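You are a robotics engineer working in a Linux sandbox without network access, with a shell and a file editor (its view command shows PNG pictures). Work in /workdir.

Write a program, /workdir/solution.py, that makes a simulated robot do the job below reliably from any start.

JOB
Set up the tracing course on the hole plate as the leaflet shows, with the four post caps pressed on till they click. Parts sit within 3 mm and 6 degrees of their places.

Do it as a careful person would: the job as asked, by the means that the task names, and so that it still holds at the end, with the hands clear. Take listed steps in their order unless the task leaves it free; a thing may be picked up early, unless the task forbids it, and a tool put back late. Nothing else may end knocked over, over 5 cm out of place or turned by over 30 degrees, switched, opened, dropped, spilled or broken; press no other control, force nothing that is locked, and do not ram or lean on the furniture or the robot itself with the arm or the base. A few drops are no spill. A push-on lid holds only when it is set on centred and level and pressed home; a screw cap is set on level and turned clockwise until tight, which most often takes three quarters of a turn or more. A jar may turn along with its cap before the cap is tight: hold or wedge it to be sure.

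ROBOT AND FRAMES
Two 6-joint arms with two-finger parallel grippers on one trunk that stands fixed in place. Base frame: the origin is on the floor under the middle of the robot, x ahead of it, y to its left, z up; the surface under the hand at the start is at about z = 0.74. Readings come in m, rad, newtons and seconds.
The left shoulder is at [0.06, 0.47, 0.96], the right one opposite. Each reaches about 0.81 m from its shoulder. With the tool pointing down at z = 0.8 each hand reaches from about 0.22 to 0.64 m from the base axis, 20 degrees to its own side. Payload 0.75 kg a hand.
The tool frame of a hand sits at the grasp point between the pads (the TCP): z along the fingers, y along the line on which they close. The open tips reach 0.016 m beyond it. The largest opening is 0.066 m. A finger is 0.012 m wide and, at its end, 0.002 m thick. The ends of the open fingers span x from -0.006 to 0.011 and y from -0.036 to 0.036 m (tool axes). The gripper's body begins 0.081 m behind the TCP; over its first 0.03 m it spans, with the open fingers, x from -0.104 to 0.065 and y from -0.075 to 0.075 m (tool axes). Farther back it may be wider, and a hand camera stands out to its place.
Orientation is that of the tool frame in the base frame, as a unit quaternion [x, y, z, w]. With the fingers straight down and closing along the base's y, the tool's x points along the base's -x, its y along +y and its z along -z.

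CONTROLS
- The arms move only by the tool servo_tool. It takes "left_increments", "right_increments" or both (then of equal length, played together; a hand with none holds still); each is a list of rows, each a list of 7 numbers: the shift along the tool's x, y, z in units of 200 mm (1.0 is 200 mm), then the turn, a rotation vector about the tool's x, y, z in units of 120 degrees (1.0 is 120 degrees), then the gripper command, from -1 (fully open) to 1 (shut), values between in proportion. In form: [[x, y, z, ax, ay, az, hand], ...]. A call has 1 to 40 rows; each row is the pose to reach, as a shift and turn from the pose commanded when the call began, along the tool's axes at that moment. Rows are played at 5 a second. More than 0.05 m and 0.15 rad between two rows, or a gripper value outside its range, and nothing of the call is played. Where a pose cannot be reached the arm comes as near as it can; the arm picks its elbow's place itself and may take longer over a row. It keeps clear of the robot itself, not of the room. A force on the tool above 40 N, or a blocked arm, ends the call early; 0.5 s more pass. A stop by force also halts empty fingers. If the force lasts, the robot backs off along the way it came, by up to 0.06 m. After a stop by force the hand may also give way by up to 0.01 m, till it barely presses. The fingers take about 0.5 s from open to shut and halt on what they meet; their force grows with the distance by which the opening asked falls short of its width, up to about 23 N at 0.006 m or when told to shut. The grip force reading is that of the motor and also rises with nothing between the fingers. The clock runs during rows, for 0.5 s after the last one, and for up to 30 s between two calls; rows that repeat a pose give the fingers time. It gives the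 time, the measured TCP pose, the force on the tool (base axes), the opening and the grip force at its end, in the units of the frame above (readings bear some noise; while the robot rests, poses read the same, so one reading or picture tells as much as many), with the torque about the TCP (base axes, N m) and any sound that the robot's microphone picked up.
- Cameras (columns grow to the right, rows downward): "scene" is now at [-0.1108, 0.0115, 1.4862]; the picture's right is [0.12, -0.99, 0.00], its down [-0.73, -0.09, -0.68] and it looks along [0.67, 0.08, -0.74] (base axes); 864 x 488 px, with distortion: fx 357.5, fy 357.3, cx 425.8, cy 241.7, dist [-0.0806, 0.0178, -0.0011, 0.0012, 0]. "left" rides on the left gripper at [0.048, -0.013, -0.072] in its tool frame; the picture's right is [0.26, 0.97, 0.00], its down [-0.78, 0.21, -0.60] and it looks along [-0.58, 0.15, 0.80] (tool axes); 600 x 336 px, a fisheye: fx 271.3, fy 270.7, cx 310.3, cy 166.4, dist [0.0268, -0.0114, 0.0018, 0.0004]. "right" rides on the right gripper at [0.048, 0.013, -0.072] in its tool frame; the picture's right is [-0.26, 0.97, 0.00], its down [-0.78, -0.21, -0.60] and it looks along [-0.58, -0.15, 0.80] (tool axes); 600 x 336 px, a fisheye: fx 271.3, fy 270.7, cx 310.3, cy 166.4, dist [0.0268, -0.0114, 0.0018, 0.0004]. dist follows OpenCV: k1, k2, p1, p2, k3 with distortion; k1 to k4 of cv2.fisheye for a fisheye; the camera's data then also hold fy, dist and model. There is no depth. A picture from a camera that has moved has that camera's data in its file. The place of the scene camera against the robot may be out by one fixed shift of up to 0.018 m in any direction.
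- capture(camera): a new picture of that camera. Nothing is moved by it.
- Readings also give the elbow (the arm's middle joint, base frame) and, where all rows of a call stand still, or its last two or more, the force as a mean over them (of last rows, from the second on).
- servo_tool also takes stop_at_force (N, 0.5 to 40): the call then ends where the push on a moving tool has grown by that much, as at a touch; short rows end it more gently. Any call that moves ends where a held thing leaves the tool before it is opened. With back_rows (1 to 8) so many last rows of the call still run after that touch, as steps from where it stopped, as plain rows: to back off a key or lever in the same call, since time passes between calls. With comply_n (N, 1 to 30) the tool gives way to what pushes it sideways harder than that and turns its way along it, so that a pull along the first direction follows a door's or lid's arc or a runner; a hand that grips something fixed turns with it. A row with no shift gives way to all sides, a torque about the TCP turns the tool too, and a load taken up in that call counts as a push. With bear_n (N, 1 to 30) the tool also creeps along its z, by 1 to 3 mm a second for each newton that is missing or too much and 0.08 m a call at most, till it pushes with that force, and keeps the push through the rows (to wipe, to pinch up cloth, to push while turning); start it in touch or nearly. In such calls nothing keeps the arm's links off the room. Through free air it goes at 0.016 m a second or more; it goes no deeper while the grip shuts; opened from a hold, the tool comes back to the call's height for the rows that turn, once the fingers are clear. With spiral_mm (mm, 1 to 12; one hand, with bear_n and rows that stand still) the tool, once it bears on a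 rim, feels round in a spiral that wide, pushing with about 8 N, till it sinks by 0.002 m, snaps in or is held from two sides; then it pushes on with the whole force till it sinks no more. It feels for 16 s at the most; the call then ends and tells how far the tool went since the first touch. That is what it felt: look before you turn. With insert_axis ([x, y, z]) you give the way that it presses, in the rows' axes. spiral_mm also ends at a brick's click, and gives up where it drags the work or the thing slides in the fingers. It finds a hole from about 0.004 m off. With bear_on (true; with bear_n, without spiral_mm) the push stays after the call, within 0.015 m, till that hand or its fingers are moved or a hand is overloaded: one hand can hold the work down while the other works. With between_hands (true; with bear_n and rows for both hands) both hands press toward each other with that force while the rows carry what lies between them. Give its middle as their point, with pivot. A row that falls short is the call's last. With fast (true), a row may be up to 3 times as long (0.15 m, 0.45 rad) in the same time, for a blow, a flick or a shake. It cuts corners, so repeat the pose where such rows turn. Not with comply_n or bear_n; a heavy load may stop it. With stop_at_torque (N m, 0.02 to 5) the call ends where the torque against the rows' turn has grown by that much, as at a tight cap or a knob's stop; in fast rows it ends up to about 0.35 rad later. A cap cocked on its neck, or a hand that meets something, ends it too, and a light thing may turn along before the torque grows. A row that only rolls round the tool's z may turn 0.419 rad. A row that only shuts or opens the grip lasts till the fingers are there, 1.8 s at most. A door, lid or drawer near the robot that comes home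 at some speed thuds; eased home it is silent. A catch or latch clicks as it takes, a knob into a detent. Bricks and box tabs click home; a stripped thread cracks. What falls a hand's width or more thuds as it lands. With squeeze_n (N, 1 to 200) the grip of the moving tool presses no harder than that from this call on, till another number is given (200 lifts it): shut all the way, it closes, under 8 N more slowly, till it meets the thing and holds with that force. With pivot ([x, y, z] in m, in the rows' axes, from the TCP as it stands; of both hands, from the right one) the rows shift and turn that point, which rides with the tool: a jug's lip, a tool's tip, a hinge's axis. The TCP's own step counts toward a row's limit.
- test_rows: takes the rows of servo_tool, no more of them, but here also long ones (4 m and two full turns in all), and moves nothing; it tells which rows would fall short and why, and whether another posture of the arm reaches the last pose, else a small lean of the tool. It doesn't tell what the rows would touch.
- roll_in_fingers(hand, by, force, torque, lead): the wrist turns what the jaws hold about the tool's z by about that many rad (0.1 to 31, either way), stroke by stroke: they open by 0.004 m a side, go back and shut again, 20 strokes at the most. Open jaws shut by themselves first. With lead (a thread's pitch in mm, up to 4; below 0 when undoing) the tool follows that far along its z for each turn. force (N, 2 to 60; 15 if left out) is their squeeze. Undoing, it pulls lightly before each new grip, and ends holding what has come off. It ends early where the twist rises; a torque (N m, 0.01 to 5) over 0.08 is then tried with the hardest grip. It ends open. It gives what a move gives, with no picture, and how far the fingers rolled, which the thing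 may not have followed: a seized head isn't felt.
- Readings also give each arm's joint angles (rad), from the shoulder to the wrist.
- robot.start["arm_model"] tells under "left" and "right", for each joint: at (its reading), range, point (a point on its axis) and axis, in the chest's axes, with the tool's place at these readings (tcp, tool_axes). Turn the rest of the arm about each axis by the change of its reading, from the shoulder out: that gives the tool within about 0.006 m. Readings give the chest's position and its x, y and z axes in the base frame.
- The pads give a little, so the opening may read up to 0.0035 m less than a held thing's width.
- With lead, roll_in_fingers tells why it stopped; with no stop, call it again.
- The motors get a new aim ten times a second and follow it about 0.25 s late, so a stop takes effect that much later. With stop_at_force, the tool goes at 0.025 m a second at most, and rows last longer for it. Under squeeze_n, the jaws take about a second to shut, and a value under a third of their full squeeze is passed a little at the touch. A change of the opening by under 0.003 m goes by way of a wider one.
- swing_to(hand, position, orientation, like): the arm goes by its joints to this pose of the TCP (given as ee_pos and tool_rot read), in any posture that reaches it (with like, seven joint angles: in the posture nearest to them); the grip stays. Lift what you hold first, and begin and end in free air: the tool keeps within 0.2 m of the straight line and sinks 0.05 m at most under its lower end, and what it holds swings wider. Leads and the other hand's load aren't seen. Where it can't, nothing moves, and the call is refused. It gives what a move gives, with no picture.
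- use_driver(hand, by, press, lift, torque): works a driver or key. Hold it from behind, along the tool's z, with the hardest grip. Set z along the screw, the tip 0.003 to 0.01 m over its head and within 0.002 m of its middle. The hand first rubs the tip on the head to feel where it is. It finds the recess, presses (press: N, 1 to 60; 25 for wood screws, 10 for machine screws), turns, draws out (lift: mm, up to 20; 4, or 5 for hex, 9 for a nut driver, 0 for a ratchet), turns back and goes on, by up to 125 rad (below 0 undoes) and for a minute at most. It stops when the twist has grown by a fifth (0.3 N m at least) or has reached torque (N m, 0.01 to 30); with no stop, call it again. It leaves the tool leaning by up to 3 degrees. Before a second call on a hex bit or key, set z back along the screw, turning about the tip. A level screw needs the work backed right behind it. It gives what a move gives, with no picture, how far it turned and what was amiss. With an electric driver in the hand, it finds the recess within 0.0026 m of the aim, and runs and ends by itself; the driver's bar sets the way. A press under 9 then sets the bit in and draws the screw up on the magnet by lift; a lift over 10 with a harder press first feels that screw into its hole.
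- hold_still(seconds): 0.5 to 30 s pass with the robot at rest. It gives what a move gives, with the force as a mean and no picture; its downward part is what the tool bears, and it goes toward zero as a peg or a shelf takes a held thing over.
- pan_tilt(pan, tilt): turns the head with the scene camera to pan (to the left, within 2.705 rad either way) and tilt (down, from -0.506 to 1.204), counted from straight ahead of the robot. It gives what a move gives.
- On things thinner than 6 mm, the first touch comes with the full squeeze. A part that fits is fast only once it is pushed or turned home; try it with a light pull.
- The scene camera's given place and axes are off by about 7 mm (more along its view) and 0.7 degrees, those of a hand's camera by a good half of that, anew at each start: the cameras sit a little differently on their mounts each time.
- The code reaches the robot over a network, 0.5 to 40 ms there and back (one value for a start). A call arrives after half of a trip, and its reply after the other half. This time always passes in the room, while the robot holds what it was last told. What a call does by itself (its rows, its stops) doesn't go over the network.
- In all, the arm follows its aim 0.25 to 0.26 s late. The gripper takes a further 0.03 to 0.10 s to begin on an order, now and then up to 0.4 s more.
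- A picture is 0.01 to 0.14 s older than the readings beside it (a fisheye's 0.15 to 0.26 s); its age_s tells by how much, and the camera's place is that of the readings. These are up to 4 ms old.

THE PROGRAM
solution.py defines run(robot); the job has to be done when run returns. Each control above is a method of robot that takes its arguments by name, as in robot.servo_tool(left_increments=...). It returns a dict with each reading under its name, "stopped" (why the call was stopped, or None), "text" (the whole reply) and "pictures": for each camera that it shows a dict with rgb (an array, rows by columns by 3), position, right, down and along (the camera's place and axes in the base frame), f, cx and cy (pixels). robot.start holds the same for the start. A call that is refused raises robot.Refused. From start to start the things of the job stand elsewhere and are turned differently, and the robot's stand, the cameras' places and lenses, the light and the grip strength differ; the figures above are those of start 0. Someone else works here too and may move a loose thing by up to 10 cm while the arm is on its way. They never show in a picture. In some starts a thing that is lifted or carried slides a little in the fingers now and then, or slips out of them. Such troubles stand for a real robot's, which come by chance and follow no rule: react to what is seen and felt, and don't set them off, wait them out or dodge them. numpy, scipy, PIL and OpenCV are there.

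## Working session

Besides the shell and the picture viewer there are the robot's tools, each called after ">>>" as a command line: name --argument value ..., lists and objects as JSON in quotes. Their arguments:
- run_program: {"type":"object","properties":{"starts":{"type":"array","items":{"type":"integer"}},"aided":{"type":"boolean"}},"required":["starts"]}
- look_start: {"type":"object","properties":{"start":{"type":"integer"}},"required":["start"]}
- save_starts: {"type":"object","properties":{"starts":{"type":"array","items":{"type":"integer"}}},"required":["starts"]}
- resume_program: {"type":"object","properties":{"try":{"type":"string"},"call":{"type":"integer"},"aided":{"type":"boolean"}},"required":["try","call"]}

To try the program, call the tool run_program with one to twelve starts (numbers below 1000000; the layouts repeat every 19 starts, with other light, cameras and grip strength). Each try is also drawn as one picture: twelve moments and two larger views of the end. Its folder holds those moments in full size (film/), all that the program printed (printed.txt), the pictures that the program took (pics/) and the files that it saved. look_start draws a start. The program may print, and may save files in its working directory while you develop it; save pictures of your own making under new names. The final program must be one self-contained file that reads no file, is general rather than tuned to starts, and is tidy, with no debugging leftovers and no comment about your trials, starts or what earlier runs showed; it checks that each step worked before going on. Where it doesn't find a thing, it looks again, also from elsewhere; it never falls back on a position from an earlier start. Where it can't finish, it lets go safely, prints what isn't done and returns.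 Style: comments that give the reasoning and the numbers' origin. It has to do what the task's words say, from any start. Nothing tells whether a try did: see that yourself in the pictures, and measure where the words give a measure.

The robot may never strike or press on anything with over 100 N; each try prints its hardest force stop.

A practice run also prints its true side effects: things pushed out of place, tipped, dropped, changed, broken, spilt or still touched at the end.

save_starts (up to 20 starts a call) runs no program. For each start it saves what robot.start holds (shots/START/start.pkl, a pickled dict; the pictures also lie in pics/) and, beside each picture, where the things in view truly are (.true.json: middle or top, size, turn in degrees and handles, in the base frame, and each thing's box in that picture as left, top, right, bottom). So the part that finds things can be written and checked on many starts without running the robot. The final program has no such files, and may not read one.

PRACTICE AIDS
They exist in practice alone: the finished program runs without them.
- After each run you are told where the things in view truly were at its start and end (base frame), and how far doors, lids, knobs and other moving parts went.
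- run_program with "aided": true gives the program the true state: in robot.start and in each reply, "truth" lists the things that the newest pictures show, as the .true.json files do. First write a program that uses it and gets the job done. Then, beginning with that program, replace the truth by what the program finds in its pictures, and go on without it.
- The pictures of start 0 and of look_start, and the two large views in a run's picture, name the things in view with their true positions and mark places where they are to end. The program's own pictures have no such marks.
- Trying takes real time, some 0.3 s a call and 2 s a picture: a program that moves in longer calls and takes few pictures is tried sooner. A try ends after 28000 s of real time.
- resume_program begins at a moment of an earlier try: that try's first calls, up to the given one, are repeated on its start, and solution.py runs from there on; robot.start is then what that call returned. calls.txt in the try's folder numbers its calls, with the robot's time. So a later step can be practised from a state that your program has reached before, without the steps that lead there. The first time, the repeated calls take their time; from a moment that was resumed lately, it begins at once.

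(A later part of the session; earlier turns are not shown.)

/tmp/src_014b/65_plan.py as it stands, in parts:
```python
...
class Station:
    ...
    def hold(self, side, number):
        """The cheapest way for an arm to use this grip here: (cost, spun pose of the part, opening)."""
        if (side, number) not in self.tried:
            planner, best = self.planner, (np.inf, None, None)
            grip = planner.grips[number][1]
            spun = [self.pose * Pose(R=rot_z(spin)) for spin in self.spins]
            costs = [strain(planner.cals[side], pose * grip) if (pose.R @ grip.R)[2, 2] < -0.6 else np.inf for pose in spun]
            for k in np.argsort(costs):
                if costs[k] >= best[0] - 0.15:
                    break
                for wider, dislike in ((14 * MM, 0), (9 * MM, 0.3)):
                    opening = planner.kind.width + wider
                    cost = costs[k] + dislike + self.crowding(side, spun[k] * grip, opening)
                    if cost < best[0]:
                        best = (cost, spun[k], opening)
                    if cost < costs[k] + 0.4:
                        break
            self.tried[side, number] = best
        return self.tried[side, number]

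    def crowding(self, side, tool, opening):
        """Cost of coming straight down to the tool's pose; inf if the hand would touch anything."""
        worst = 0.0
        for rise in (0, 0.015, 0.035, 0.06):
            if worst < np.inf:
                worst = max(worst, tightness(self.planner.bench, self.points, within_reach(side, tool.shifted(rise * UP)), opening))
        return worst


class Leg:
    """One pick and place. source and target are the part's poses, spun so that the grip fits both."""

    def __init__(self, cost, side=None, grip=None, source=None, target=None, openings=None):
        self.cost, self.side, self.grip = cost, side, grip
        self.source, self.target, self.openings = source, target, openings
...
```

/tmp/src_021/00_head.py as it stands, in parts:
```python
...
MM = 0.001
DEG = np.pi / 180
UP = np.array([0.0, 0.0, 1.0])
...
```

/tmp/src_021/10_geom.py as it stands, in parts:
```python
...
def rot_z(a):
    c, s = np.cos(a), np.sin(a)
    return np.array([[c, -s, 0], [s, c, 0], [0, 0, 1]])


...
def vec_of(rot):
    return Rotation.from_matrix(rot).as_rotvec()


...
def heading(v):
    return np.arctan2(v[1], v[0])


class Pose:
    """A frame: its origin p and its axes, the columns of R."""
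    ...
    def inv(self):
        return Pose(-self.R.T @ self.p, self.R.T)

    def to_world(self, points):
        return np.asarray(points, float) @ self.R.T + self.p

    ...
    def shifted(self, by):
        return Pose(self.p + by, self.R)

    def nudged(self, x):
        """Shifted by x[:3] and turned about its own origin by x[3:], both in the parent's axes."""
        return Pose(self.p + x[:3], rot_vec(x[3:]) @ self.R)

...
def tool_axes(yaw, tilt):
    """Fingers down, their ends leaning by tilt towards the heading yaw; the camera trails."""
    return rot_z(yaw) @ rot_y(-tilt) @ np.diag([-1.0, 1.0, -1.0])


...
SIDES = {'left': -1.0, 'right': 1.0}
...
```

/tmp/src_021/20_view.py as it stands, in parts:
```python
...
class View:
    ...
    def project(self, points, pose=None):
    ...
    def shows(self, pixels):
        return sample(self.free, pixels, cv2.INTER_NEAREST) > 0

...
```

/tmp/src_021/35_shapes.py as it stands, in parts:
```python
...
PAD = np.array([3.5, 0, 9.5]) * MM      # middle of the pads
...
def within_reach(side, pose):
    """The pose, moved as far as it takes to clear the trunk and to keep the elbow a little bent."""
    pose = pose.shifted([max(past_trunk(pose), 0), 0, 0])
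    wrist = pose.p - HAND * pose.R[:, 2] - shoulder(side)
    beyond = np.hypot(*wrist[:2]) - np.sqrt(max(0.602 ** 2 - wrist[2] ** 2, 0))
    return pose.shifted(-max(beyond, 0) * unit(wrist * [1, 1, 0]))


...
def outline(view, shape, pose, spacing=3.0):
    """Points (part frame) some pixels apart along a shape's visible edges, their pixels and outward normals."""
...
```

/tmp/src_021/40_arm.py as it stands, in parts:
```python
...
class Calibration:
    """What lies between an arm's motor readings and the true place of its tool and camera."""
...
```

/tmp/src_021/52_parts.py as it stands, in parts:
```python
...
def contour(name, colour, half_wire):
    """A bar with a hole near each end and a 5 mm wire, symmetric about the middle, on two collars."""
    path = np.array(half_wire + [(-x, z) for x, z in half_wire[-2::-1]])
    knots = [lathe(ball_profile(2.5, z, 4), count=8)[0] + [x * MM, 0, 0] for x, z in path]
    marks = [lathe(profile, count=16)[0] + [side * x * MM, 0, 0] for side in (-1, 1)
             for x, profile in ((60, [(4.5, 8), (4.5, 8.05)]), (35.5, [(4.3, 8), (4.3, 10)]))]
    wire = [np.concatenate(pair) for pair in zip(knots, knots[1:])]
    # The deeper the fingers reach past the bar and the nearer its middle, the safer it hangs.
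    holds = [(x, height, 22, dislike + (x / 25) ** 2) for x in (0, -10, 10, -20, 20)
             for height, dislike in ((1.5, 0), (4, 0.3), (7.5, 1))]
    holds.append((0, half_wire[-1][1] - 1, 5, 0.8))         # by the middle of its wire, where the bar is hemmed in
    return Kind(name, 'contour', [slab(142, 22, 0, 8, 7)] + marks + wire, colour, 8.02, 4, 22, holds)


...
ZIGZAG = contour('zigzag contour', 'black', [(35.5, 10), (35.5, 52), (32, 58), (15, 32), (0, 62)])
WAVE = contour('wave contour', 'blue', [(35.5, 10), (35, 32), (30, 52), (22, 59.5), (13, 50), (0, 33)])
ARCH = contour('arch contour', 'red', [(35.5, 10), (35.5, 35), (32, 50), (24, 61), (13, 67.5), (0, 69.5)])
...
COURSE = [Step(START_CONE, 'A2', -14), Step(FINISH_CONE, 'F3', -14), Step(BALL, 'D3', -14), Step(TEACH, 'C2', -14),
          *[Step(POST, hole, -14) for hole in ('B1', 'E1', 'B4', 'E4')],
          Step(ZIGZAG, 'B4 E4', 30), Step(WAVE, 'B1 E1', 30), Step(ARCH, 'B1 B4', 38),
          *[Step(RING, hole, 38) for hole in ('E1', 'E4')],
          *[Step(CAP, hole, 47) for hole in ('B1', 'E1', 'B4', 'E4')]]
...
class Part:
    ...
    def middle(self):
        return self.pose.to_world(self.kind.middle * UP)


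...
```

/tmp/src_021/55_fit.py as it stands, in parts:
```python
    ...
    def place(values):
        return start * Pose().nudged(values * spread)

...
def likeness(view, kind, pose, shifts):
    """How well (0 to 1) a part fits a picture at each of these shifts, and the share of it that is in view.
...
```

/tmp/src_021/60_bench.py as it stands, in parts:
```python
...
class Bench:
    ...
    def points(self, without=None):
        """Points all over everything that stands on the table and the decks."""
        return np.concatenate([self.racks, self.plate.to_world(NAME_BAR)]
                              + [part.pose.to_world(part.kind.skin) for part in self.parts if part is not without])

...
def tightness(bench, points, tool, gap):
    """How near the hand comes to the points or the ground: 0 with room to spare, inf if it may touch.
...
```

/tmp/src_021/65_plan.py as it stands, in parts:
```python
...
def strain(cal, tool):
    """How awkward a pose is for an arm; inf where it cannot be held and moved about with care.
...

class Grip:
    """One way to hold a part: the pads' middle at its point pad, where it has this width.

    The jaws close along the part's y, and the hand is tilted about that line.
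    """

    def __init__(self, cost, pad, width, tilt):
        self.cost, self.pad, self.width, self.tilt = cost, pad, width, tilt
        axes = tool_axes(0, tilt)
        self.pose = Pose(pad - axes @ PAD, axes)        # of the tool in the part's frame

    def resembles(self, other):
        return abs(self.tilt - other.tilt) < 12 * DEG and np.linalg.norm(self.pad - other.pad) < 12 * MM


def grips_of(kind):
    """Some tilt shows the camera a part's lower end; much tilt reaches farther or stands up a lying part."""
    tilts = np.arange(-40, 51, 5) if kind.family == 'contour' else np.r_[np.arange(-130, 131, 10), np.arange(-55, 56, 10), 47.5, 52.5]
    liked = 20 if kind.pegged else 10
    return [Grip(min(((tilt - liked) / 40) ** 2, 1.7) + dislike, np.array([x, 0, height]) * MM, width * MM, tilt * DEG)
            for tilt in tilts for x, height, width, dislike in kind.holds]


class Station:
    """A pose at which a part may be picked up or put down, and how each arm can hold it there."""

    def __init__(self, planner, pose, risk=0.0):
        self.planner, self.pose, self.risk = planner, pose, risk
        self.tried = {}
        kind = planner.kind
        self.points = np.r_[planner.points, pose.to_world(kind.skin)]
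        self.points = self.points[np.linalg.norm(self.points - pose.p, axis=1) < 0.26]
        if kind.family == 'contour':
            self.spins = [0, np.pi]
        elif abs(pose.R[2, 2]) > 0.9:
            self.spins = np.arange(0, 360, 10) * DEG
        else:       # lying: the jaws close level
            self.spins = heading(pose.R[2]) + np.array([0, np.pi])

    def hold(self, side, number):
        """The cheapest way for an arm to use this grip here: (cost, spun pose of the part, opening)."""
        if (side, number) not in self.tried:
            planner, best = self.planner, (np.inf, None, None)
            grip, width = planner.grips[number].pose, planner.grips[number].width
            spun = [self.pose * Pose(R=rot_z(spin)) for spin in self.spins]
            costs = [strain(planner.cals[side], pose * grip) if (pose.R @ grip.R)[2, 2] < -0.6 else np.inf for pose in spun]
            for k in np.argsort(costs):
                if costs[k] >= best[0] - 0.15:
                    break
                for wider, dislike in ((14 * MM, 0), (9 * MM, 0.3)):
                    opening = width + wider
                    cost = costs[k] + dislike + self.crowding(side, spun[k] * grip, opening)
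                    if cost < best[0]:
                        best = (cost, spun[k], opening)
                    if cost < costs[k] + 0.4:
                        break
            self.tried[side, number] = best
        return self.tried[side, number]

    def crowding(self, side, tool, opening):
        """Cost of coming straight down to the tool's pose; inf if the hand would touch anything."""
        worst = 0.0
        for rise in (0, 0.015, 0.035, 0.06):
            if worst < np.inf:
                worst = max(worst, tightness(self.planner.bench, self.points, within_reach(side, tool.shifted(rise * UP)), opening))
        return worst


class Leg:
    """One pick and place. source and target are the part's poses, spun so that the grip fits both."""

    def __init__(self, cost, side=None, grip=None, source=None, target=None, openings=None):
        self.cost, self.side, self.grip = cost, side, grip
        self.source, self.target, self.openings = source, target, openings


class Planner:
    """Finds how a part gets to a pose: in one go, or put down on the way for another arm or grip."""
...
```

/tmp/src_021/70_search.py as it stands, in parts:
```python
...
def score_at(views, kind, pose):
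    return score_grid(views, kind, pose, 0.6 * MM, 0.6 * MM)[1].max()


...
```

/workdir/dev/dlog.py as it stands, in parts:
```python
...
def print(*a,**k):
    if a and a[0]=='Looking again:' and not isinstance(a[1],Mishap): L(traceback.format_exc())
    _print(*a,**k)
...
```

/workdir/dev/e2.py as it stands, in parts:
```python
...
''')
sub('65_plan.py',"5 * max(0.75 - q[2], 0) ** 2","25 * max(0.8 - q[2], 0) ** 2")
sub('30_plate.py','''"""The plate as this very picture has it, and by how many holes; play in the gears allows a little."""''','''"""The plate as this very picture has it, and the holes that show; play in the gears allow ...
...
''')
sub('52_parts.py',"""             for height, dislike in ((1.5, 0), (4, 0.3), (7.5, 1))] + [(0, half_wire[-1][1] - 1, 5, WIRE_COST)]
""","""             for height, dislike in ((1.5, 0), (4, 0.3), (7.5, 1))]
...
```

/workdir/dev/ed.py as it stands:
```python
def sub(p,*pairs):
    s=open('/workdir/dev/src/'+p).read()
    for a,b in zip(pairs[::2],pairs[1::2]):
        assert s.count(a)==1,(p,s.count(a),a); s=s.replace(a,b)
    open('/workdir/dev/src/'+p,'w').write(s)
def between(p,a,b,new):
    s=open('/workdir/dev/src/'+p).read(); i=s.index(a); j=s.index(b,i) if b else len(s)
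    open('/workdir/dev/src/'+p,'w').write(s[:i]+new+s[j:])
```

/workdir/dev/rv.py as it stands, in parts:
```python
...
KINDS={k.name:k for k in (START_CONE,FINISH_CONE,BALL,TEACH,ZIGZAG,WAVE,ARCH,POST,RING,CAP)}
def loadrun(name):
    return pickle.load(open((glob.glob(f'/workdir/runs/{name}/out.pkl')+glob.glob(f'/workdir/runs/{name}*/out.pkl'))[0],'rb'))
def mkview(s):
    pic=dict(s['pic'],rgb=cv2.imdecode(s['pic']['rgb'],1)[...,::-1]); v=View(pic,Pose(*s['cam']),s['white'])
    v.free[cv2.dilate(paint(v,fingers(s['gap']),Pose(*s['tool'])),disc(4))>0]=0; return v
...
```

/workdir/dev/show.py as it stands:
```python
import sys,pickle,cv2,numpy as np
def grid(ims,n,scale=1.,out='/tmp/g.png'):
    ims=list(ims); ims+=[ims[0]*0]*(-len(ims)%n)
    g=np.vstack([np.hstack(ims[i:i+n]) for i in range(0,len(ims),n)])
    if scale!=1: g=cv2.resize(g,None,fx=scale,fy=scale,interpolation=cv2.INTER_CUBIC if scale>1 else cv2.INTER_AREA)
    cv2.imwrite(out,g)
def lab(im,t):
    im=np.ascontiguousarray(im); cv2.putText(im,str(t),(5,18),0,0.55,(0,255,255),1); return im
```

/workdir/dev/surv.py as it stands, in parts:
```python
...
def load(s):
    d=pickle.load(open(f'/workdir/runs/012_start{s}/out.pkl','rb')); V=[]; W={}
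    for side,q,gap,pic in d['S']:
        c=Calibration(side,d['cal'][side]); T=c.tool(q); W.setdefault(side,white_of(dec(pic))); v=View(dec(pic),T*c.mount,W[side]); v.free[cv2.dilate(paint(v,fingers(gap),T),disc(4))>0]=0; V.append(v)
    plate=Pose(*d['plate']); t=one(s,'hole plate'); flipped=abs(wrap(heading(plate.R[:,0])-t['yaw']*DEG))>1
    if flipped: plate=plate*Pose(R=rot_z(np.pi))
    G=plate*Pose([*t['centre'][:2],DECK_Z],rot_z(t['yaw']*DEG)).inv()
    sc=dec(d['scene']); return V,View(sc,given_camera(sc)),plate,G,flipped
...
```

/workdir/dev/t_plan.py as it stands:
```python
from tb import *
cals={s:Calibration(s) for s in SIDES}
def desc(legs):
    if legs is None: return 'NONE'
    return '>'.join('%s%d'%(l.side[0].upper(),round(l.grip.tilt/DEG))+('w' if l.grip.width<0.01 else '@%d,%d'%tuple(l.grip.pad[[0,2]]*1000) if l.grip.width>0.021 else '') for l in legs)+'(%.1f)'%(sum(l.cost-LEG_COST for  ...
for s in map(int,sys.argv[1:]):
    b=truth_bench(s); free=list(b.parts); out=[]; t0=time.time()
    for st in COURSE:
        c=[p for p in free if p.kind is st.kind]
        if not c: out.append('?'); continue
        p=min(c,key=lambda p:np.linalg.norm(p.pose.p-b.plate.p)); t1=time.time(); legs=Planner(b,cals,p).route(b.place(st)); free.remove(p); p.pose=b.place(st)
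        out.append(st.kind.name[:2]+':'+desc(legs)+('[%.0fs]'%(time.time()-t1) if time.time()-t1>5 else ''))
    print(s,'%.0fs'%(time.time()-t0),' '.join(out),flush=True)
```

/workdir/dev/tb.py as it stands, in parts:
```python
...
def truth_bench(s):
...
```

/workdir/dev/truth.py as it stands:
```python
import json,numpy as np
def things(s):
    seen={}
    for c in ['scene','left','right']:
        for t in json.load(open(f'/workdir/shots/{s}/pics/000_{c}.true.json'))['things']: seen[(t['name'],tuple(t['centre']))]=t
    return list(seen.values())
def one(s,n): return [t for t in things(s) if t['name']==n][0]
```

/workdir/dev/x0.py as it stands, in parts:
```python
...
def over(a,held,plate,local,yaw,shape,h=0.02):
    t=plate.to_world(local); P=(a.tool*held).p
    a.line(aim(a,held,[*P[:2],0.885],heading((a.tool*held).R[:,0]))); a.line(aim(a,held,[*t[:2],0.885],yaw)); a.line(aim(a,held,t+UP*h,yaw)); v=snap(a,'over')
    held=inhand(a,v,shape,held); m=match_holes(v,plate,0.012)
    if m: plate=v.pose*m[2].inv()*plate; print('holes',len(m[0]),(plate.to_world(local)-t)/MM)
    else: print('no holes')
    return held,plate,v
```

View /tmp/g1.png

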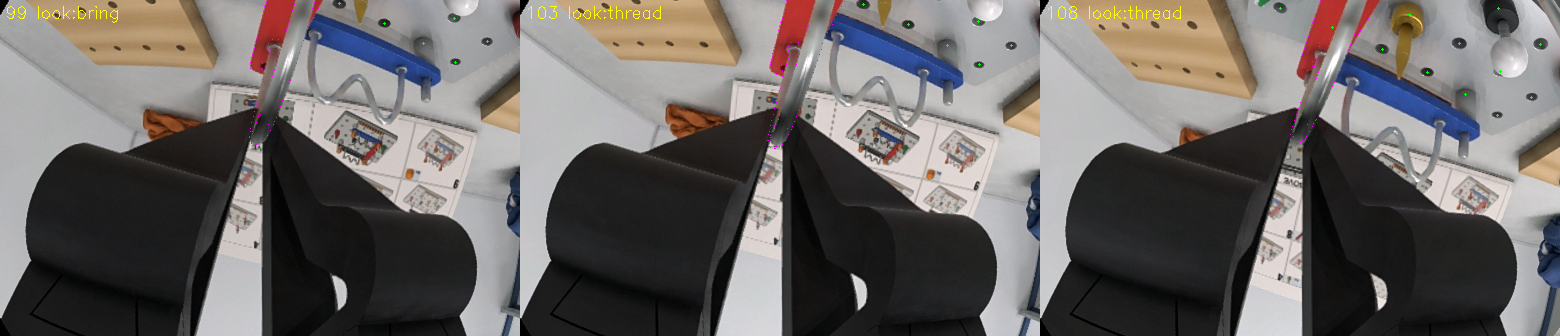

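View /tmp/g.png

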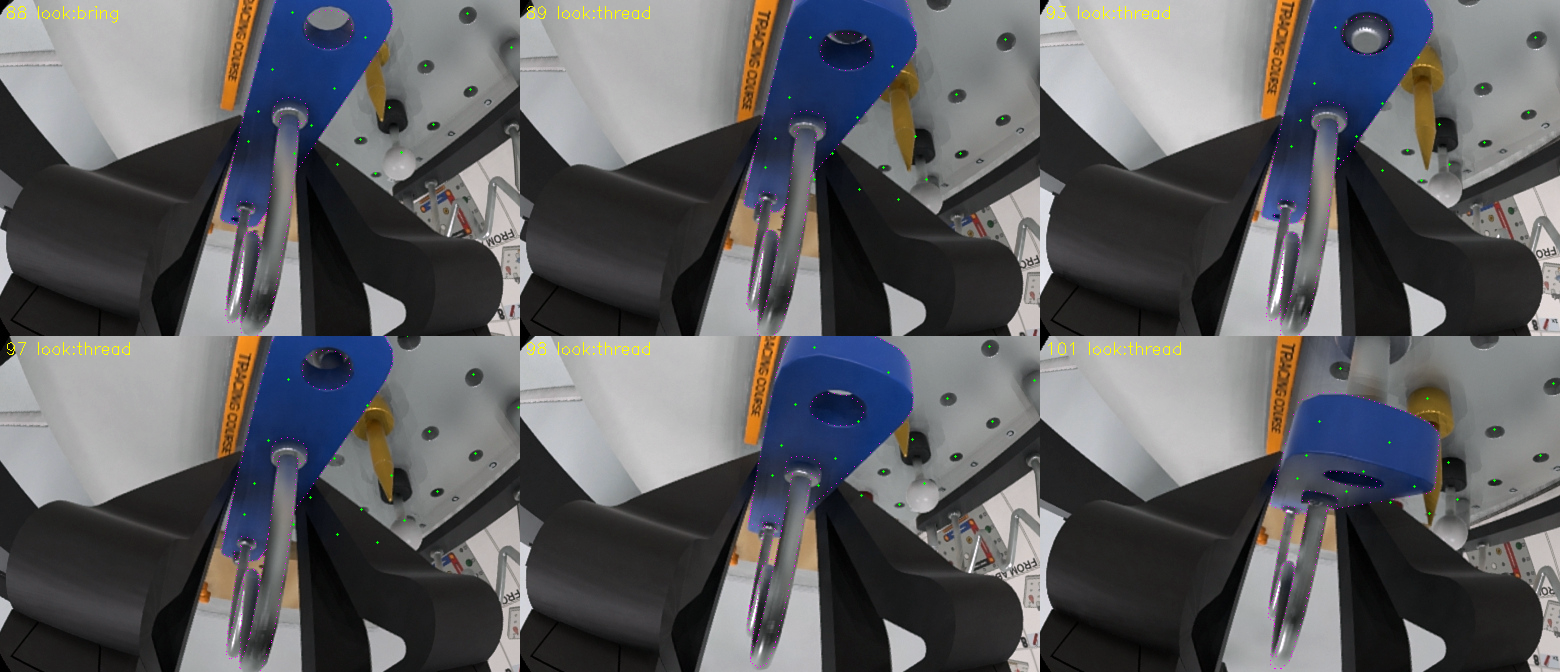

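```bash
cd /workdir/dev; cat lib.py | head -30; cat > t_obs.py <<'E'
from rv import *
d=loadrun('021_start36'); s=d['shots'][88]; tool0=Pose(*s['tool'])
def obs(kind,pad,width,tilt,turn):
    s2=dict(s,gap=width-0.001); v=mkview(s2)
    axes=tool_axes(turn*DEG,tilt*DEG); grip=Pose(np.array(pad)*MM-axes@PAD,axes); pose=tool0*grip.inv()
    pts,pix,nrm=outline(v,kind.shape,pose); seen=v.shows(pix); pts,pix,nrm=pts[seen],pix[seen],nrm[seen]
    sp=np.array([2*MM]*3+[2*DEG]*3)
    S=np.array([np.sum((v.project((pose*Pose().nudged(0.01*e*sp)).to_world(pts))-pix)*nrm,1)/0.01 for e in np.eye(6)]).T
    # edge errors are correlated over ~10 points
    C=np.linalg.inv(S.T@S/(0.5**2*10)+np.eye(6))
    out=[]
    for x in(-60,60):
        J=np.array([(Pose().nudged(0.01*e*sp).to_world([x*MM,0,0])-[x*MM,0,0])/0.01 for e in np.eye(6)]).T
        out+=list(np.sqrt(np.diag(J@C@J.T))/MM)
    return '%.1f,%.1f/%.1f,%.1f'%(out[0],out[1],out[3],out[4])
for k in (ZIGZAG,WAVE,ARCH):
    print(k.name)
    print(' bar ',[(t,obs(k,(0,0,1.5),.022,t,0)) for t in(-40,-20,0,20,35,50)])
    w=k.holds[-1]; print(' wire',[(t,obs(k,(0,0,w[1]),.005,t,0)) for t in(-40,-20,0,20,35,50)])
    if k is WAVE:
        for turn in range(0,360,45): print(' leg',turn,[(t,obs(k,(35.5,0,21),.005,t,turn)) for t in(10,30,40,50)])
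E
python3 t_obs.py
```

```text
import glob,pickle,json,sys,time
for f in sorted(glob.glob('/workdir/dev/src/*.py')): exec(compile(open(f).read(),f,'exec'))
from show import grid as show_grid, lab
from truth import things, one
np.set_printoptions(precision=3,suppress=True,linewidth=170)
def loadpic(path):
    p=json.load(open(path[:-4]+'.json')); p['rgb']=cv2.imread(path)[...,::-1].copy(); return p
zigzag contour
 bar  [(-40, '0.1,0.1/0.1,0.1'), (-20, '0.1,0.1/0.1,0.1'), (0, '0.1,0.1/0.1,0.1'), (20, '0.1,0.1/0.1,0.1'), (35, '0.1,0.0/0.1,0.1'), (50, '0.1,0.0/0.1,0.1')]
 wire [(-40, '0.5,0.2/0.5,0.5'), (-20, '0.3,0.1/0.3,0.3'), (0, '0.3,0.2/0.3,0.3'), (20, '0.5,0.2/0.5,0.1'), (35, '0.5,0.2/0.5,0.1'), (50, '0.5,0.2/0.5,0.1')]
wave contour
 bar  [(-40, '0.1,0.1/0.1,0.1'), (-20, '0.1,0.1/0.1,0.1'), (0, '0.1,0.1/0.1,0.1'), (20, '0.1,0.1/0.1,0.1'), (35, '0.1,0.0/0.1,0.1'), (50, '0.1,0.0/0.1,0.1')]
 wire [(-40, '0.2,0.1/0.2,0.2'), (-20, '0.2,0.1/0.2,0.3'), (0, '0.2,0.1/0.2,0.3'), (20, '0.3,0.2/0.3,0.2'), (35, '0.3,0.1/0.3,0.2'), (50, '0.3,0.1/0.3,0.1')]
 leg 0 [(10, '0.2,0.2/0.2,0.1'), (30, '0.1,0.1/0.1,0.1'), (40, '0.1,0.1/0.1,0.1'), (50, '0.1,0.1/0.1,0.1')]
 leg 45 [(10, '0.1,0.1/0.1,0.1'), (30, '0.1,0.2/0.1,0.1'), (40, '0.0,0.3/0.0,0.2'), (50, '0.1,0.5/0.1,0.2')]
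 leg 90 [(10, '0.1,0.2/0.1,0.3'), (30, '0.1,0.2/0.1,0.4'), (40, '0.1,0.2/0.1,0.4'), (50, '0.1,0.3/0.1,0.5')]
 leg 135 [(10, '0.2,0.6/0.2,0.2'), (30, '0.2,0.7/0.2,0.3'), (40, '0.2,0.4/0.2,0.3'), (50, '0.3,0.2/0.3,0.4')]
 leg 180 [(10, '0.2,0.7/0.2,0.1'), (30, '0.3,0.5/0.3,0.1'), (40, '0.4,0.4/0.4,0.1'), (50, '0.4,0.3/0.4,0.1')]
 leg 225 [(10, '0.1,0.8/0.1,0.3'), (30, '0.2,1.2/0.2,0.5'), (40, '0.2,0.3/0.2,0.5'), (50, '0.2,0.3/0.2,0.5')]
 leg 270 [(10, '0.1,0.2/0.1,0.2'), (30, '0.1,0.2/0.1,0.3'), (40, '0.1,0.3/0.1,0.3'), (50, '0.1,0.3/0.1,0.3')]
 leg 315 [(10, '0.1,0.2/0.1,0.1'), (30, '0.1,0.2/0.1,0.1'), (40, '0.1,0.2/0.1,0.1'), (50, '0.1,0.4/0.1,0.1')]
arch contour
 bar  [(-40, '0.1,0.1/0.1,0.1'), (-20, '0.1,0.1/0.1,0.1'), (0, '0.1,0.1/0.1,0.1'), (20, '0.2,0.1/0.2,0.1'), (35, '0.1,0.0/0.1,0.1'), (50, '0.1,0.0/0.1,0.1')]
 wire [(-40, '0.5,0.2/0.5,0.7'), (-20, '0.3,0.1/0.3,0.4'), (0, '0.3,0.2/0.3,0.3'), (20, '0.6,0.2/0.6,0.2'), (35, '0.8,0.2/0.8,0.1'), (50, '0.8,0.2/0.8,0.1')]
```

```bash
cd /workdir/dev; cat > /tmp/e1.py <<'E'
from ed import *
between('65_plan.py','class Grip:','class Station:','''class Grip:
    """One way to hold a part: the pads' middle at its point pad, where it has this width.

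    The jaws close level. The hand is tilted about that line, towards the heading turn in the part's frame.
    """

    def __init__(self, cost, pad, width, tilt, turn=0.0):
        self.cost, self.pad, self.width, self.tilt = cost, pad, width, tilt
        axes = tool_axes(turn, tilt)
        self.pose = Pose(pad - axes @ PAD, axes)        # of the tool in the part's frame

    def resembles(self, other):
        change = self.pose.inv() * other.pose
        return np.linalg.norm(vec_of(change.R)) < 12 * DEG and np.linalg.norm(change.p) < 12 * MM


def grips_of(kind):
    """Some tilt shows the camera a part's lower end; much tilt reaches farther or stands up a lying part."""
    def grip(x, height, width, dislike, tilt, turn=0):
        cost = min(((tilt - (20 if kind.pegged else 10)) / 40) ** 2, 1.7) + dislike
        return Grip(cost, np.array([x, 0, height]) * MM, width * MM, tilt * DEG, turn * DEG)

    if kind.family != 'contour':
        tilts = np.r_[np.arange(-130, 131, 10), np.arange(-55, 56, 10), 47.5, 52.5]
        return [grip(*hold, tilt) for tilt in tilts for hold in kind.holds]
    # A leg of the wire can be taken from any side. That serves where the bar is hemmed in, lies across
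    # the arm's reach or has fallen over. Its holes show best with the camera above the bar's middle.
    return ([grip(*hold, tilt) for tilt in range(-40, 51, 5) for hold in kind.holds]
            + [grip(35.5, 21, 5, 1.4 - 0.4 * np.cos(turn * DEG), tilt, turn)
               for tilt in (0, 10, 20, 30, 40, 45, 50, 55) for turn in range(0, 360, 15)])


''')
sub('52_parts.py',"    holds.append((0, half_wire[-1][1] - 1, 5, 0.8))         # by the middle of its wire, where the bar is hemmed in\n","")
sub('65_plan.py','''        self.points = np.r_[planner.points, pose.to_world(kind.skin)]
        self.points = self.points[np.linalg.norm(self.points - pose.p, axis=1) < 0.26]
''','''        self.others = planner.points[np.linalg.norm(planner.points - pose.p, axis=1) < 0.26]
        self.points = np.r_[self.others, pose.to_world(kind.skin)]
''','self.crowding(side, spun[k] * grip, opening)','self.crowding(side, spun[k] * grip, opening, width)',
'''    def crowding(self, side, tool, opening):
        """Cost of coming straight down to the tool's pose; inf if the hand would touch anything."""
        worst = 0.0
''','''    def crowding(self, side, tool, opening, width):
        """Cost of coming straight down to the tool's pose and closing to a width; inf if the hand would touch anything."""
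        worst = tightness(self.planner.bench, self.others, tool, width)
''')
E
python3 /tmp/e1.py; sed -i "s/+('w' if l.grip.width<0.01/+('leg%d'%round(heading(-l.grip.pose.R[:,0])\/DEG) if l.grip.width<0.01/" t_plan.py; sed -i 's/out.append(st.kind.name\[:2\]/out.append("" if ONLY and legs and st.kind.family!="contour" else st.kind.name[:2]/; s/^def desc/ONLY=True\ndef desc/' t_plan.py; (timeout 550 python3 t_plan.py 0 1 2 3 4 5 6 7 8 9 | tr -s ' ' > /tmp/a.txt &  timeout 550 python3 t_plan.py 10 11 12 13 14 15 16 17 18 | tr -s ' ' > /tmp/b.txt; wait); cat /tmp/a.txt /tmp/b.txt
```

```text
0 12s zi:L5@0,1(0.7) wa:L35@-10,1(1.7) ar:L5@-10,1(0.5) 
1 10s zi:L10@-10,1(0.8) wa:L15leg0>R30leg0(2.8) ar:L15@-10,1(0.5) 
2 21s zi:L50@-20,4(3.8)[6s] wa:L5@0,1(0.7) ar:L5@-10,1(0.5) 
3 10s zi:L40leg0(2.2) wa:L5@0,1(0.4) ar:L50leg0(2.9) 
4 14s zi:L5@0,1(0.8) wa:L35@-10,1(1.7) ar:L5@-10,1(0.6) 
5 14s zi:L10leg0>R15leg0(2.2) wa:L5@-10,4(0.8) ar:L40leg0(2.3) 
6 10s zi:L25leg0(1.2) wa:L35@-10,1(1.4) ar:L5leg0>R10leg0(2.1)[6s] 
7 45s ? zi:L45leg0(2.2) wa:NONE[21s] ar:L5leg0>R25leg0(2.3)[9s] 
8 29s zi:L15leg0(1.2) wa:L10leg0>R50leg0(3.9)[13s] ar:L5leg0>R15leg0(2.2)[8s] 
9 16s zi:L40@-10,1(2.1) wa:L5@0,1(0.8) ar:L5@-10,1(0.5) 
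10 13s zi:L50leg0(3.9)[5s] wa:L5@0,1(0.9) ar:L20@-10,1(1.0) 
11 36s zi:L25leg0(1.4) wa:L5leg0>R40leg0(3.2)[21s] ar:L45leg0(2.2) 
12 11s zi:L5@0,1(0.9) wa:L5leg0>R25leg0(2.4)[6s] ar:L5@-10,1(0.4) 
13 11s zi:L45@-10,1(2.7) wa:L20@-10,1(1.1) ar:L20@-10,1(1.0) 
14 8s zi:L15leg0(1.1) wa:L10leg0>R10leg0(2.2) ar:L45leg0(2.3) 
15 19s zi:L10@0,1(0.8) wa:L25leg0>R10leg0(2.5)[6s] ar:L15@-10,1(0.5) 
16 30s zi:L5leg0>R10leg0(2.2)[10s] wa:L5leg0>R15leg0(2.2)[8s] ar:L45leg0(2.1) 
17 26s zi:L5leg0>R25leg0(2.5)[16s] wa:L20@-10,1(1.1) ar:L20@-10,1(0.9) 
18 18s zi:L40leg0(1.9) wa:L25@0,1(0.9) ar:L5leg0>R20leg0(2.2)[6s] Traceback (most recent call last):
  File "/tmp/e1.py", line 1, in <module>
    from ed import *
ModuleNotFoundError: No module named 'ed'
```

```bash
cd /workdir/dev; export PYTHONPATH=/workdir/dev; python3 /tmp/e1.py; sed -i "s/'leg%d'%round(heading(-l.grip.pose.R\[:,0\])/'leg%d'%round(heading(np.cross(l.grip.pose.R[:,1],UP))/" t_plan.py; (timeout 570 python3 t_plan.py 0 1 2 3 4 5 6 7 8 9 | tr -s ' ' > /tmp/a.txt &  timeout 570 python3 t_plan.py 10 11 12 13 14 15 16 17 18 | tr -s ' ' > /tmp/b.txt; wait); cat /tmp/a.txt /tmp/b.txt
```

```text
Traceback (most recent call last):
Traceback (most recent call last):
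  File "/workdir/dev/t_plan.py", line 1, in <module>
    from tb import *
  File "/workdir/dev/tb.py", line 1, in <module>
    from lib import *
  File "/workdir/dev/lib.py", line 2, in <module>
    for f in sorted(glob.glob('/workdir/dev/src/*.py')): exec(compile(open(f).read(),f,'exec'))
                                                         ~~~~^^^^^^^^^^^^^^^^^^^^^^^^^^^^^^^^^^
  File "/workdir/dev/src/00_head.py", line 5, in <module>
    import cv2
ModuleNotFoundError: No module named 'cv2'
  File "/workdir/dev/t_plan.py", line 1, in <module>
    from tb import *
  File "/workdir/dev/tb.py", line 1, in <module>
    from lib import *
  File "/workdir/dev/lib.py", line 2, in <module>
    for f in sorted(glob.glob('/workdir/dev/src/*.py')): exec(compile(open(f).read(),f,'exec'))
                                                         ~~~~^^^^^^^^^^^^^^^^^^^^^^^^^^^^^^^^^^
  File "/workdir/dev/src/00_head.py", line 5, in <module>
    import cv2
ModuleNotFoundError: No module named 'cv2'
```

```bash
cd /workdir/dev; grep -n "turn" src/65_plan.py | head -5; (timeout 570 python3 t_plan.py 0 1 2 3 4 5 6 7 8 9 | tr -s ' ' > /tmp/a.txt &  timeout 570 python3 t_plan.py 10 11 12 13 14 15 16 17 18 | tr -s ' ' > /tmp/b.txt; wait); cat /tmp/a.txt /tmp/b.txt
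```

```text
11:    A nearly straight elbow or wrist turns small steps of the tool into big ones of the joints.
15:        return np.inf
18:        return np.inf
19:    return 0.15 * q[3] ** 2 + 0.08 * q[5] ** 2 + 25 * max(0.8 - q[2], 0) ** 2 + np.exp((q[1] - 1.2) / 0.02)
25:    The jaws close level. The hand is tilted about that line, towards the heading turn in the part's frame.
0 19s zi:L5@0,1(0.7) wa:L35@-10,1(1.7) ar:L5@-10,1(0.5) 
1 13s zi:L10@-10,1(0.8) wa:L40leg165(3.3) ar:L15@-10,1(0.5) 
2 25s zi:L30leg-165(2.8)[5s] wa:L5@0,1(0.7) ar:L5@-10,1(0.5) 
3 14s zi:L35@-20,1(2.5) wa:L5@0,1(0.4) ar:L20leg-150(3.2) 
4 17s zi:L5@0,1(0.8) wa:L35@-10,1(1.7) ar:L5@-10,1(0.6) 
5 17s zi:L20leg150(4.0) wa:L5@-10,4(0.8) ar:L20leg-150(2.9) 
6 15s zi:L20@0,4(1.5) wa:L35@-10,1(1.4) ar:L0leg0>R10@0,7(2.7)[8s] 
7 68s ? zi:L35@-20,1(2.4) wa:NONE[35s] ar:L10leg0>R15@-10,7(2.9)[11s] 
8 32s zi:L15@0,4(1.4) wa:L30leg-150(2.7) ar:L0leg0>R10@0,7(2.7)[12s] 
9 24s zi:L40@-10,1(2.1) wa:L5@0,1(0.8) ar:L5@-10,1(0.5) 
10 16s zi:L30leg165(2.7) wa:L5@0,1(0.9) ar:L20@-10,1(1.0) 
11 68s zi:L15@0,4(1.8) wa:L0leg0>R30leg150(3.8)[29s] ar:L0leg0>R15@-10,7(3.2)[21s] 
12 16s zi:L5@0,1(0.9) wa:L30leg135(5.0)[6s] ar:L5@-10,1(0.4) 
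13 22s zi:L45@-10,1(2.7) wa:L20@-10,1(1.1) ar:L20@-10,1(1.0) 
14 15s zi:L10@0,1(1.1) wa:L30leg-150(3.8) ar:L0leg0>R10@0,7(2.8)[5s] 
15 25s zi:L10@0,1(0.8) wa:L45leg180(4.6)[6s] ar:L15@-10,1(0.5) 
16 46s zi:L0leg0>R10@0,7(2.6)[11s] wa:L30leg150(3.4)[6s] ar:L40leg165(3.7)[8s] 
17 36s zi:L40leg-150(4.8)[19s] wa:L20@-10,1(1.1) ar:L20@-10,1(0.9) 
18 23s zi:L30@-20,1(2.2) wa:L25@0,1(0.9) ar:L0leg0>R15@0,7(2.7)[7s] 
```

```bash
cd /workdir/dev; cat t_why.py | head -30; cat > t_w2.py <<'E'
from tb import *
cals={s:Calibration(s) for s in SIDES}
s=int(sys.argv[1]); K=int(sys.argv[2]); b=truth_bench(s); free=list(b.parts)
for st in COURSE[:K]:
    c=[p for p in free if p.kind is st.kind]
    p=c[0] if c else Part(st.kind,None)
    if c: free.remove(p)
    else: b.parts.append(p)
    p.pose=b.place(st)
st=COURSE[K]; p=[p for p in free if p.kind is st.kind][0]; pl=Planner(b,cals,p); T=Station(pl,b.place(st)); print('target',T.pose.p,heading(T.pose.R[:,0])/DEG,'back',b.back)
for side in SIDES:
  for n,g in enumerate(pl.grips):
    for spin in (0,np.pi):
        tool=T.pose*Pose(R=rot_z(spin))*g.pose; c=strain(cals[side],tool)
        if c<np.inf: print(side,(g.pad/MM),round(g.tilt/DEG),round(heading(np.cross(g.pose.R[:,1],UP))/DEG),round(spin),'strain %.1f'%c,'closed %.1f'%tightness(b,T.others,tool,g.width),['%.1f/%.1f'%(tightness(b,T.others,tool,g.width+w),tightness(b,T.points,tool,g.width+w)) for w in(.014,.009)],'crowd %.1f'%T.crowding(side,tool,g.width+.009,g.width))
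E
python3 t_w2.py 7 9 | head -70
```

```text
from tb import *
import collections
cals={s:Calibration(s) for s in SIDES}
def why(s,idx,shift=None):
    b=truth_bench(s); free=list(b.parts)
    if shift is not None: b.plate=b.plate.nudged(np.r_[shift[0],shift[1],0,0,0,shift[2]*DEG])
    for st in COURSE[:idx+1]:
        c=[p for p in free if p.kind is st.kind]
        if not c: continue
        p=min(c,key=lambda p:np.linalg.norm(p.pose.p-b.plate.p)); free.remove(p)
        if st is not COURSE[idx]: p.pose=b.place(st)
    pl=Planner(b,cals,p)
    for name,pose in (('src',p.pose),('dst',b.place(st))):
        S=Station(pl,pose); out=collections.defaultdict(list)
        for side in SIDES:
            for n,g in enumerate(pl.grips):
                h=S.hold(side,n)[0]
                if h<np.inf: out[side+('w' if g.width<0.01 else '')].append(round(g.tilt/DEG))
        print(s,st.name,name,(pose.p*1000).round(),round(heading(pose.R[:,0])/DEG),{k:sorted(set(v)) for k,v in out.items()})
    print('  stops',[((x.pose.p[:2]*1000).round().tolist(),round(heading(x.pose.R[:,0])/DEG)) for x in pl.stops()],'front',b.front,b.back,[(x.p,heading(x.R[:,0])/DEG) for x in [b.plate]+b.boards])
if __name__=='__main__':
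    why(int(sys.argv[1]),int(sys.argv[2]))
target [ 0.63  -0.037  0.792] 105.0 back 0.6912857050038312
left [35.5  0.  21. ] 45 -135 0 strain 0.8 closed inf ['inf/inf', 'inf/inf'] crowd inf
left [35.5  0.  21. ] 45 -150 0 strain 0.5 closed inf ['inf/inf', 'inf/inf'] crowd inf
left [35.5  0.  21. ] 50 -120 0 strain 2.3 closed 0.6 ['inf/inf', 'inf/inf'] crowd inf
left [35.5  0.  21. ] 50 -135 0 strain 0.1 closed inf ['inf/inf', 'inf/inf'] crowd inf
left [35.5  0.  21. ] 50 -150 0 strain 0.0 closed inf ['inf/inf', 'inf/inf'] crowd inf
left [35.5  0.  21. ] 50 -165 0 strain 0.5 closed inf ['1.4/1.4', 'inf/inf'] crowd inf
left [35.5  0.  21. ] 55 -120 0 strain 0.5 closed 1.3 ['inf/inf', 'inf/inf'] crowd inf
left [35.5  0.  21. ] 55 -135 0 strain 0.1 closed inf ['inf/inf', 'inf/inf'] crowd inf
left [35.5  0.  21. ] 55 -165 0 strain 0.2 closed inf ['1.4/1.4', 'inf/inf'] crowd inf
right [35.5  0.  21. ] 45 -45 0 strain 1.8 closed 0.2 ['0.2/inf', '0.2/inf'] crowd inf
right [35.5  0.  21. ] 40 90 3 strain 0.1 closed 2.3 ['2.4/4.6', '2.3/4.4'] crowd inf
right [35.5  0.  21. ] 45 -60 0 strain 0.2 closed 1.8 ['1.9/inf', '1.8/inf'] crowd inf
right [35.5  0.  21. ] 45 75 3 strain 0.6 closed inf ['inf/inf', 'inf/inf'] crowd inf
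right [35.5  0.  21. ] 45 -75 0 strain 0.3 closed inf ['inf/inf', 'inf/inf'] crowd inf
right [35.5  0.  21. ] 40 105 3 strain 0.0 closed 1.5 ['2.5/2.5', '1.6/1.8'] crowd inf
right [35.5  0.  21. ] 50 -45 0 strain 0.3 closed 1.3 ['1.3/inf', '1.3/inf'] crowd inf
right [35.5  0.  21. ] 40 120 3 strain 0.0 closed 0.1 ['inf/inf', 'inf/inf'] crowd inf
right [35.5  0.  21. ] 45 90 3 strain 0.1 closed inf ['inf/inf', 'inf/inf'] crowd inf
right [35.5  0.  21. ] 50 -60 0 strain 0.0 closed 1.8 ['1.9/inf', '1.8/inf'] crowd inf
right [35.5  0.  21. ] 40 135 3 strain 0.3 closed 2.4 ['inf/inf', 'inf/inf'] crowd inf
right [35.5  0.  21. ] 45 105 3 strain 0.0 closed 3.1 ['4.3/4.3', '3.3/3.3'] crowd inf
right [35.5  0.  21. ] 50 75 3 strain 0.3 closed inf ['inf/inf', 'inf/inf'] crowd inf
right [35.5  0.  21. ] 50 -75 0 strain 0.1 closed inf ['inf/inf', 'inf/inf'] crowd inf
right [35.5  0.  21. ] 45 120 3 strain 0.0 closed 0.3 ['inf/inf', 'inf/inf'] crowd inf
right [35.5  0.  21. ] 55 -45 0 strain 0.2 closed 3.7 ['3.7/inf', '3.7/inf'] crowd inf
right [35.5  0.  21. ] 50 90 3 strain 0.2 closed inf ['inf/inf', 'inf/inf'] crowd inf
right [35.5  0.  21. ] 50 -90 0 strain 0.8 closed inf ['inf/inf', 'inf/inf'] crowd inf
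right [35.5  0.  21. ] 45 135 3 strain 0.1 closed inf ['inf/inf', 'inf/inf'] crowd inf
right [35.5  0.  21. ] 55 75 3 strain 0.3 closed inf ['inf/inf', 'inf/inf'] crowd inf
right [35.5  0.  21. ] 55 -75 0 strain 0.1 closed inf ['inf/inf', 'inf/inf'] crowd inf
right [35.5  0.  21. ] 50 120 3 strain 0.1 closed 0.6 ['inf/inf', 'inf/inf'] crowd inf
right [35.5  0.  21. ] 55 90 3 strain 0.4 closed inf ['inf/inf', 'inf/inf'] crowd inf
right [35.5  0.  21. ] 55 -90 0 strain 0.3 closed inf ['inf/inf', 'inf/inf'] crowd inf
right [35.5  0.  21. ] 50 135 3 strain 0.2 closed inf ['inf/inf', 'inf/inf'] crowd inf
right [35.5  0.  21. ] 50 150 3 strain 1.3 closed inf ['inf/inf', 'inf/inf'] crowd inf
right [35.5  0.  21. ] 55 135 3 strain 0.4 closed inf ['inf/inf', 'inf/inf'] crowd inf
right [35.5  0.  21. ] 55 150 3 strain 0.6 closed inf ['inf/inf', 'inf/inf'] crowd inf
```

```bash
cd /workdir/dev; cat > /tmp/e2.py <<'E'
import sys; sys.path.append('/workdir/dev')
from ed import *
sub('65_plan.py','''    def resembles(self, other):''','''    def entry(self, tool):
        """Where the open hand comes down to a tool pose from. To a leg it slants in under the bend of the wire."""
        return tool.shifted(0.015 * UP - 0.025 * self.on_wire * tool.R[:, 2] * [1, 1, 0])

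    def resembles(self, other):''',
'''        axes = tool_axes(turn, tilt)
''','''        self.on_wire = width < 8 * MM
        axes = tool_axes(turn, tilt)
''',
'''            + [grip(35.5, 21, 5, 1.4 - 0.4 * np.cos(turn * DEG), tilt, turn)
               for tilt in (0, 10, 20, 30, 40, 45, 50, 55) for turn in range(0, 360, 15)])''',
'''            + [grip(35.5, height, 5, dislike - 0.4 * np.cos(turn * DEG), tilt, turn) for turn in range(0, 360, 15)
               for height, dislike, tilts in ((21, 1.4, (0, 10, 20, 30, 40, 50)), (27, 1.7, (35, 45, 55))) for tilt in tilts])''')
between('65_plan.py','''            grip, width = planner.grips[number].pose''','class Leg:','''            grip = planner.grips[number]
            spun = [self.pose * Pose(R=rot_z(spin)) for spin in self.spins]
            costs = [strain(planner.cals[side], pose * grip.pose) if (pose.R @ grip.pose.R)[2, 2] < -0.55 else np.inf
                     for pose in spun]
            for k in np.argsort(costs):
                if costs[k] >= best[0] - 0.15:
                    break
                for wider, dislike in ((14 * MM, 0), (9 * MM, 0.3)):
                    cost = costs[k] + dislike + self.crowding(side, spun[k] * grip.pose, grip, grip.width + wider)
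                    if cost < best[0]:
                        best = (cost, spun[k], grip.width + wider)
                    if cost < costs[k] + 0.4:
                        break
            self.tried[side, number] = best
        return self.tried[side, number]

    def crowding(self, side, tool, grip, opening):
        """Cost of coming down to the tool's pose, closing and lifting; inf if the hand would touch anything."""
        entry = grip.entry(tool)
        stages = [(tool.shifted(rise * UP), self.points, opening) for rise in (0, 0.013)]
        stages += [(tool.shifted(rise * UP), self.others, grip.width) for rise in (0, 0.03)]
        stages += [(entry.shifted(rise * UP), self.points, opening) for rise in (0.02, 0.045) + (0,) * grip.on_wire]
        worst = 0.0
        for pose, points, gap in stages:
            if worst < np.inf:
                worst = max(worst, tightness(self.planner.bench, points, within_reach(side, pose), gap))
        return worst


''')
sub('65_plan.py','self.on_wire = width < 8 * MM','self.on_wire = bool(width < 8 * MM)')
E
python3 /tmp/e2.py;  (timeout 570 python3 t_plan.py 0 1 2 3 4 5 6 7 8 9 | tr -s ' ' > /tmp/a.txt &  timeout 570 python3 t_plan.py 10 11 12 13 14 15 16 17 18 | tr -s ' ' > /tmp/b.txt; wait); cat /tmp/a.txt /tmp/b.txt
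```

```text
0 24s zi:L5@0,1(0.7) wa:L35@-10,1(1.7) ar:L5@-10,1(0.5) 
1 18s zi:L10@-10,1(0.8) wa:L40leg165(3.3) ar:L15@-10,1(0.5) 
2 39s zi:L30leg-165(2.8)[9s] wa:L5@0,1(0.7) ar:L5@-10,1(0.5) 
3 17s zi:L35@-20,1(2.5)[5s] wa:L5@0,1(0.4) ar:L20leg-150(2.9) 
4 22s zi:L5@0,1(0.8) wa:L35@-10,1(1.6) ar:L5@-10,1(0.6) 
5 20s zi:L20leg150(3.8) wa:L5@-10,4(0.8) ar:L20leg-150(2.6) 
6 19s zi:L20@0,4(1.5) wa:L35@-10,1(1.4) ar:L0leg0>R10@0,7(2.7)[10s] 
7 41s ? zi:L35@-20,1(2.4) wa:L45leg-150(3.8)[6s] ar:L10leg0>R15@-10,7(2.9)[13s] 
8 32s zi:L15@0,4(1.4) wa:L30leg-150(2.4) ar:L0leg0>R10@0,7(2.7)[14s] 
9 27s zi:L40@-10,1(2.1) wa:L5@0,1(0.8) ar:L5@-10,1(0.5) 
10 20s zi:L30leg150(2.7) wa:L5@0,1(0.9) ar:L20@-10,1(1.0) 
11 79s zi:L15@0,4(1.8) wa:L45leg-150(4.9)[26s] ar:L0leg0>R15@-10,7(3.2)[30s] 
12 18s zi:L5@0,1(0.9) wa:L35leg135(3.2)[6s] ar:L5@-10,1(0.4) 
13 26s zi:L45@-10,1(2.7)[6s] wa:L20@-10,1(1.1) ar:L20@-10,1(1.0) 
14 17s zi:L10@0,1(1.1) wa:L35leg-150(2.9) ar:L0leg0>R10@0,7(2.8)[6s] 
15 28s zi:L10@0,1(0.8) wa:L45leg180(4.0)[7s] ar:L15@-10,1(0.5) 
16 49s zi:L0leg0>R10@0,7(2.6)[13s] wa:L30leg150(2.6) ar:L35leg165(3.3)[8s] 
17 35s zi:L45leg-150(4.1)[15s] wa:L20@-10,1(1.1) ar:L20@-10,1(0.9) 
18 28s zi:L30@-20,1(2.2) wa:L25@0,1(0.9) ar:L0leg0>R15@0,7(2.7)[9s] 
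```

```bash
cd /workdir/dev; cat > t_in.py <<'E'
from rv import *
import collections
C=collections.defaultdict(list)
for f in sorted(glob.glob('/workdir/runs/021_*/out.pkl')):
    d=pickle.load(open(f,'rb'))
    for n,s in enumerate(d['shots']):
        if s['tag'].startswith('inspect') and 'seat' in s and s['fits']:
            k=KINDS[s['fits'][-1][0]]; seat=Pose(*s['seat'])
            if not k.pegged and seat.p[2]<0.78: continue
            v=mkview(s); h=np.arange(-3,25)*MM
            sc=np.array([score_at([v],k,seat.shifted(z*UP)) for z in h]); seen=likeness(v,k,seat,np.zeros((1,3)))[1][0]
            low=sc[:7].max(); hi=sc[8:].max()
            C[k.family].append((low,hi,h[8+sc[8:].argmax()]/MM,seen,f.split('/')[3][4:],n))
for k,v in C.items():
    a=np.array([x[:4] for x in v]); print(k,len(v),'low pct',np.percentile(a[:,0],[0,5,50]),'hi-low',np.percentile(a[:,1]-a[:,0],[50,95,100]))
    for x in v:
        if x[0]<0.4 or x[1]>x[0]-0.05: print('    %.2f %.2f at %d seen %.2f %s %d'%x)
E
python3 t_in.py
```

```text
pin 47 low pct [0.658 0.672 0.72 ] hi-low [-0.191 -0.097 -0.051]
post 49 low pct [0.42  0.473 0.627] hi-low [-0.189 -0.107 -0.078]
contour 26 low pct [0.247 0.495 0.7  ] hi-low [-0.085 -0.021  0.06 ]
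    0.73 0.68 at 5 seen 1.00 start28 95
    0.48 0.47 at 6 seen 0.98 start30 104
    0.25 0.31 at 22 seen 0.83 start34 136
ring 12 low pct [0.532 0.566 0.658] hi-low [-0.175 -0.054 -0.051]
cap 22 low pct [0.468 0.593 0.71 ] hi-low [-0.137 -0.063  0.012]
    0.47 0.48 at 5 seen 1.00 start33 141
```

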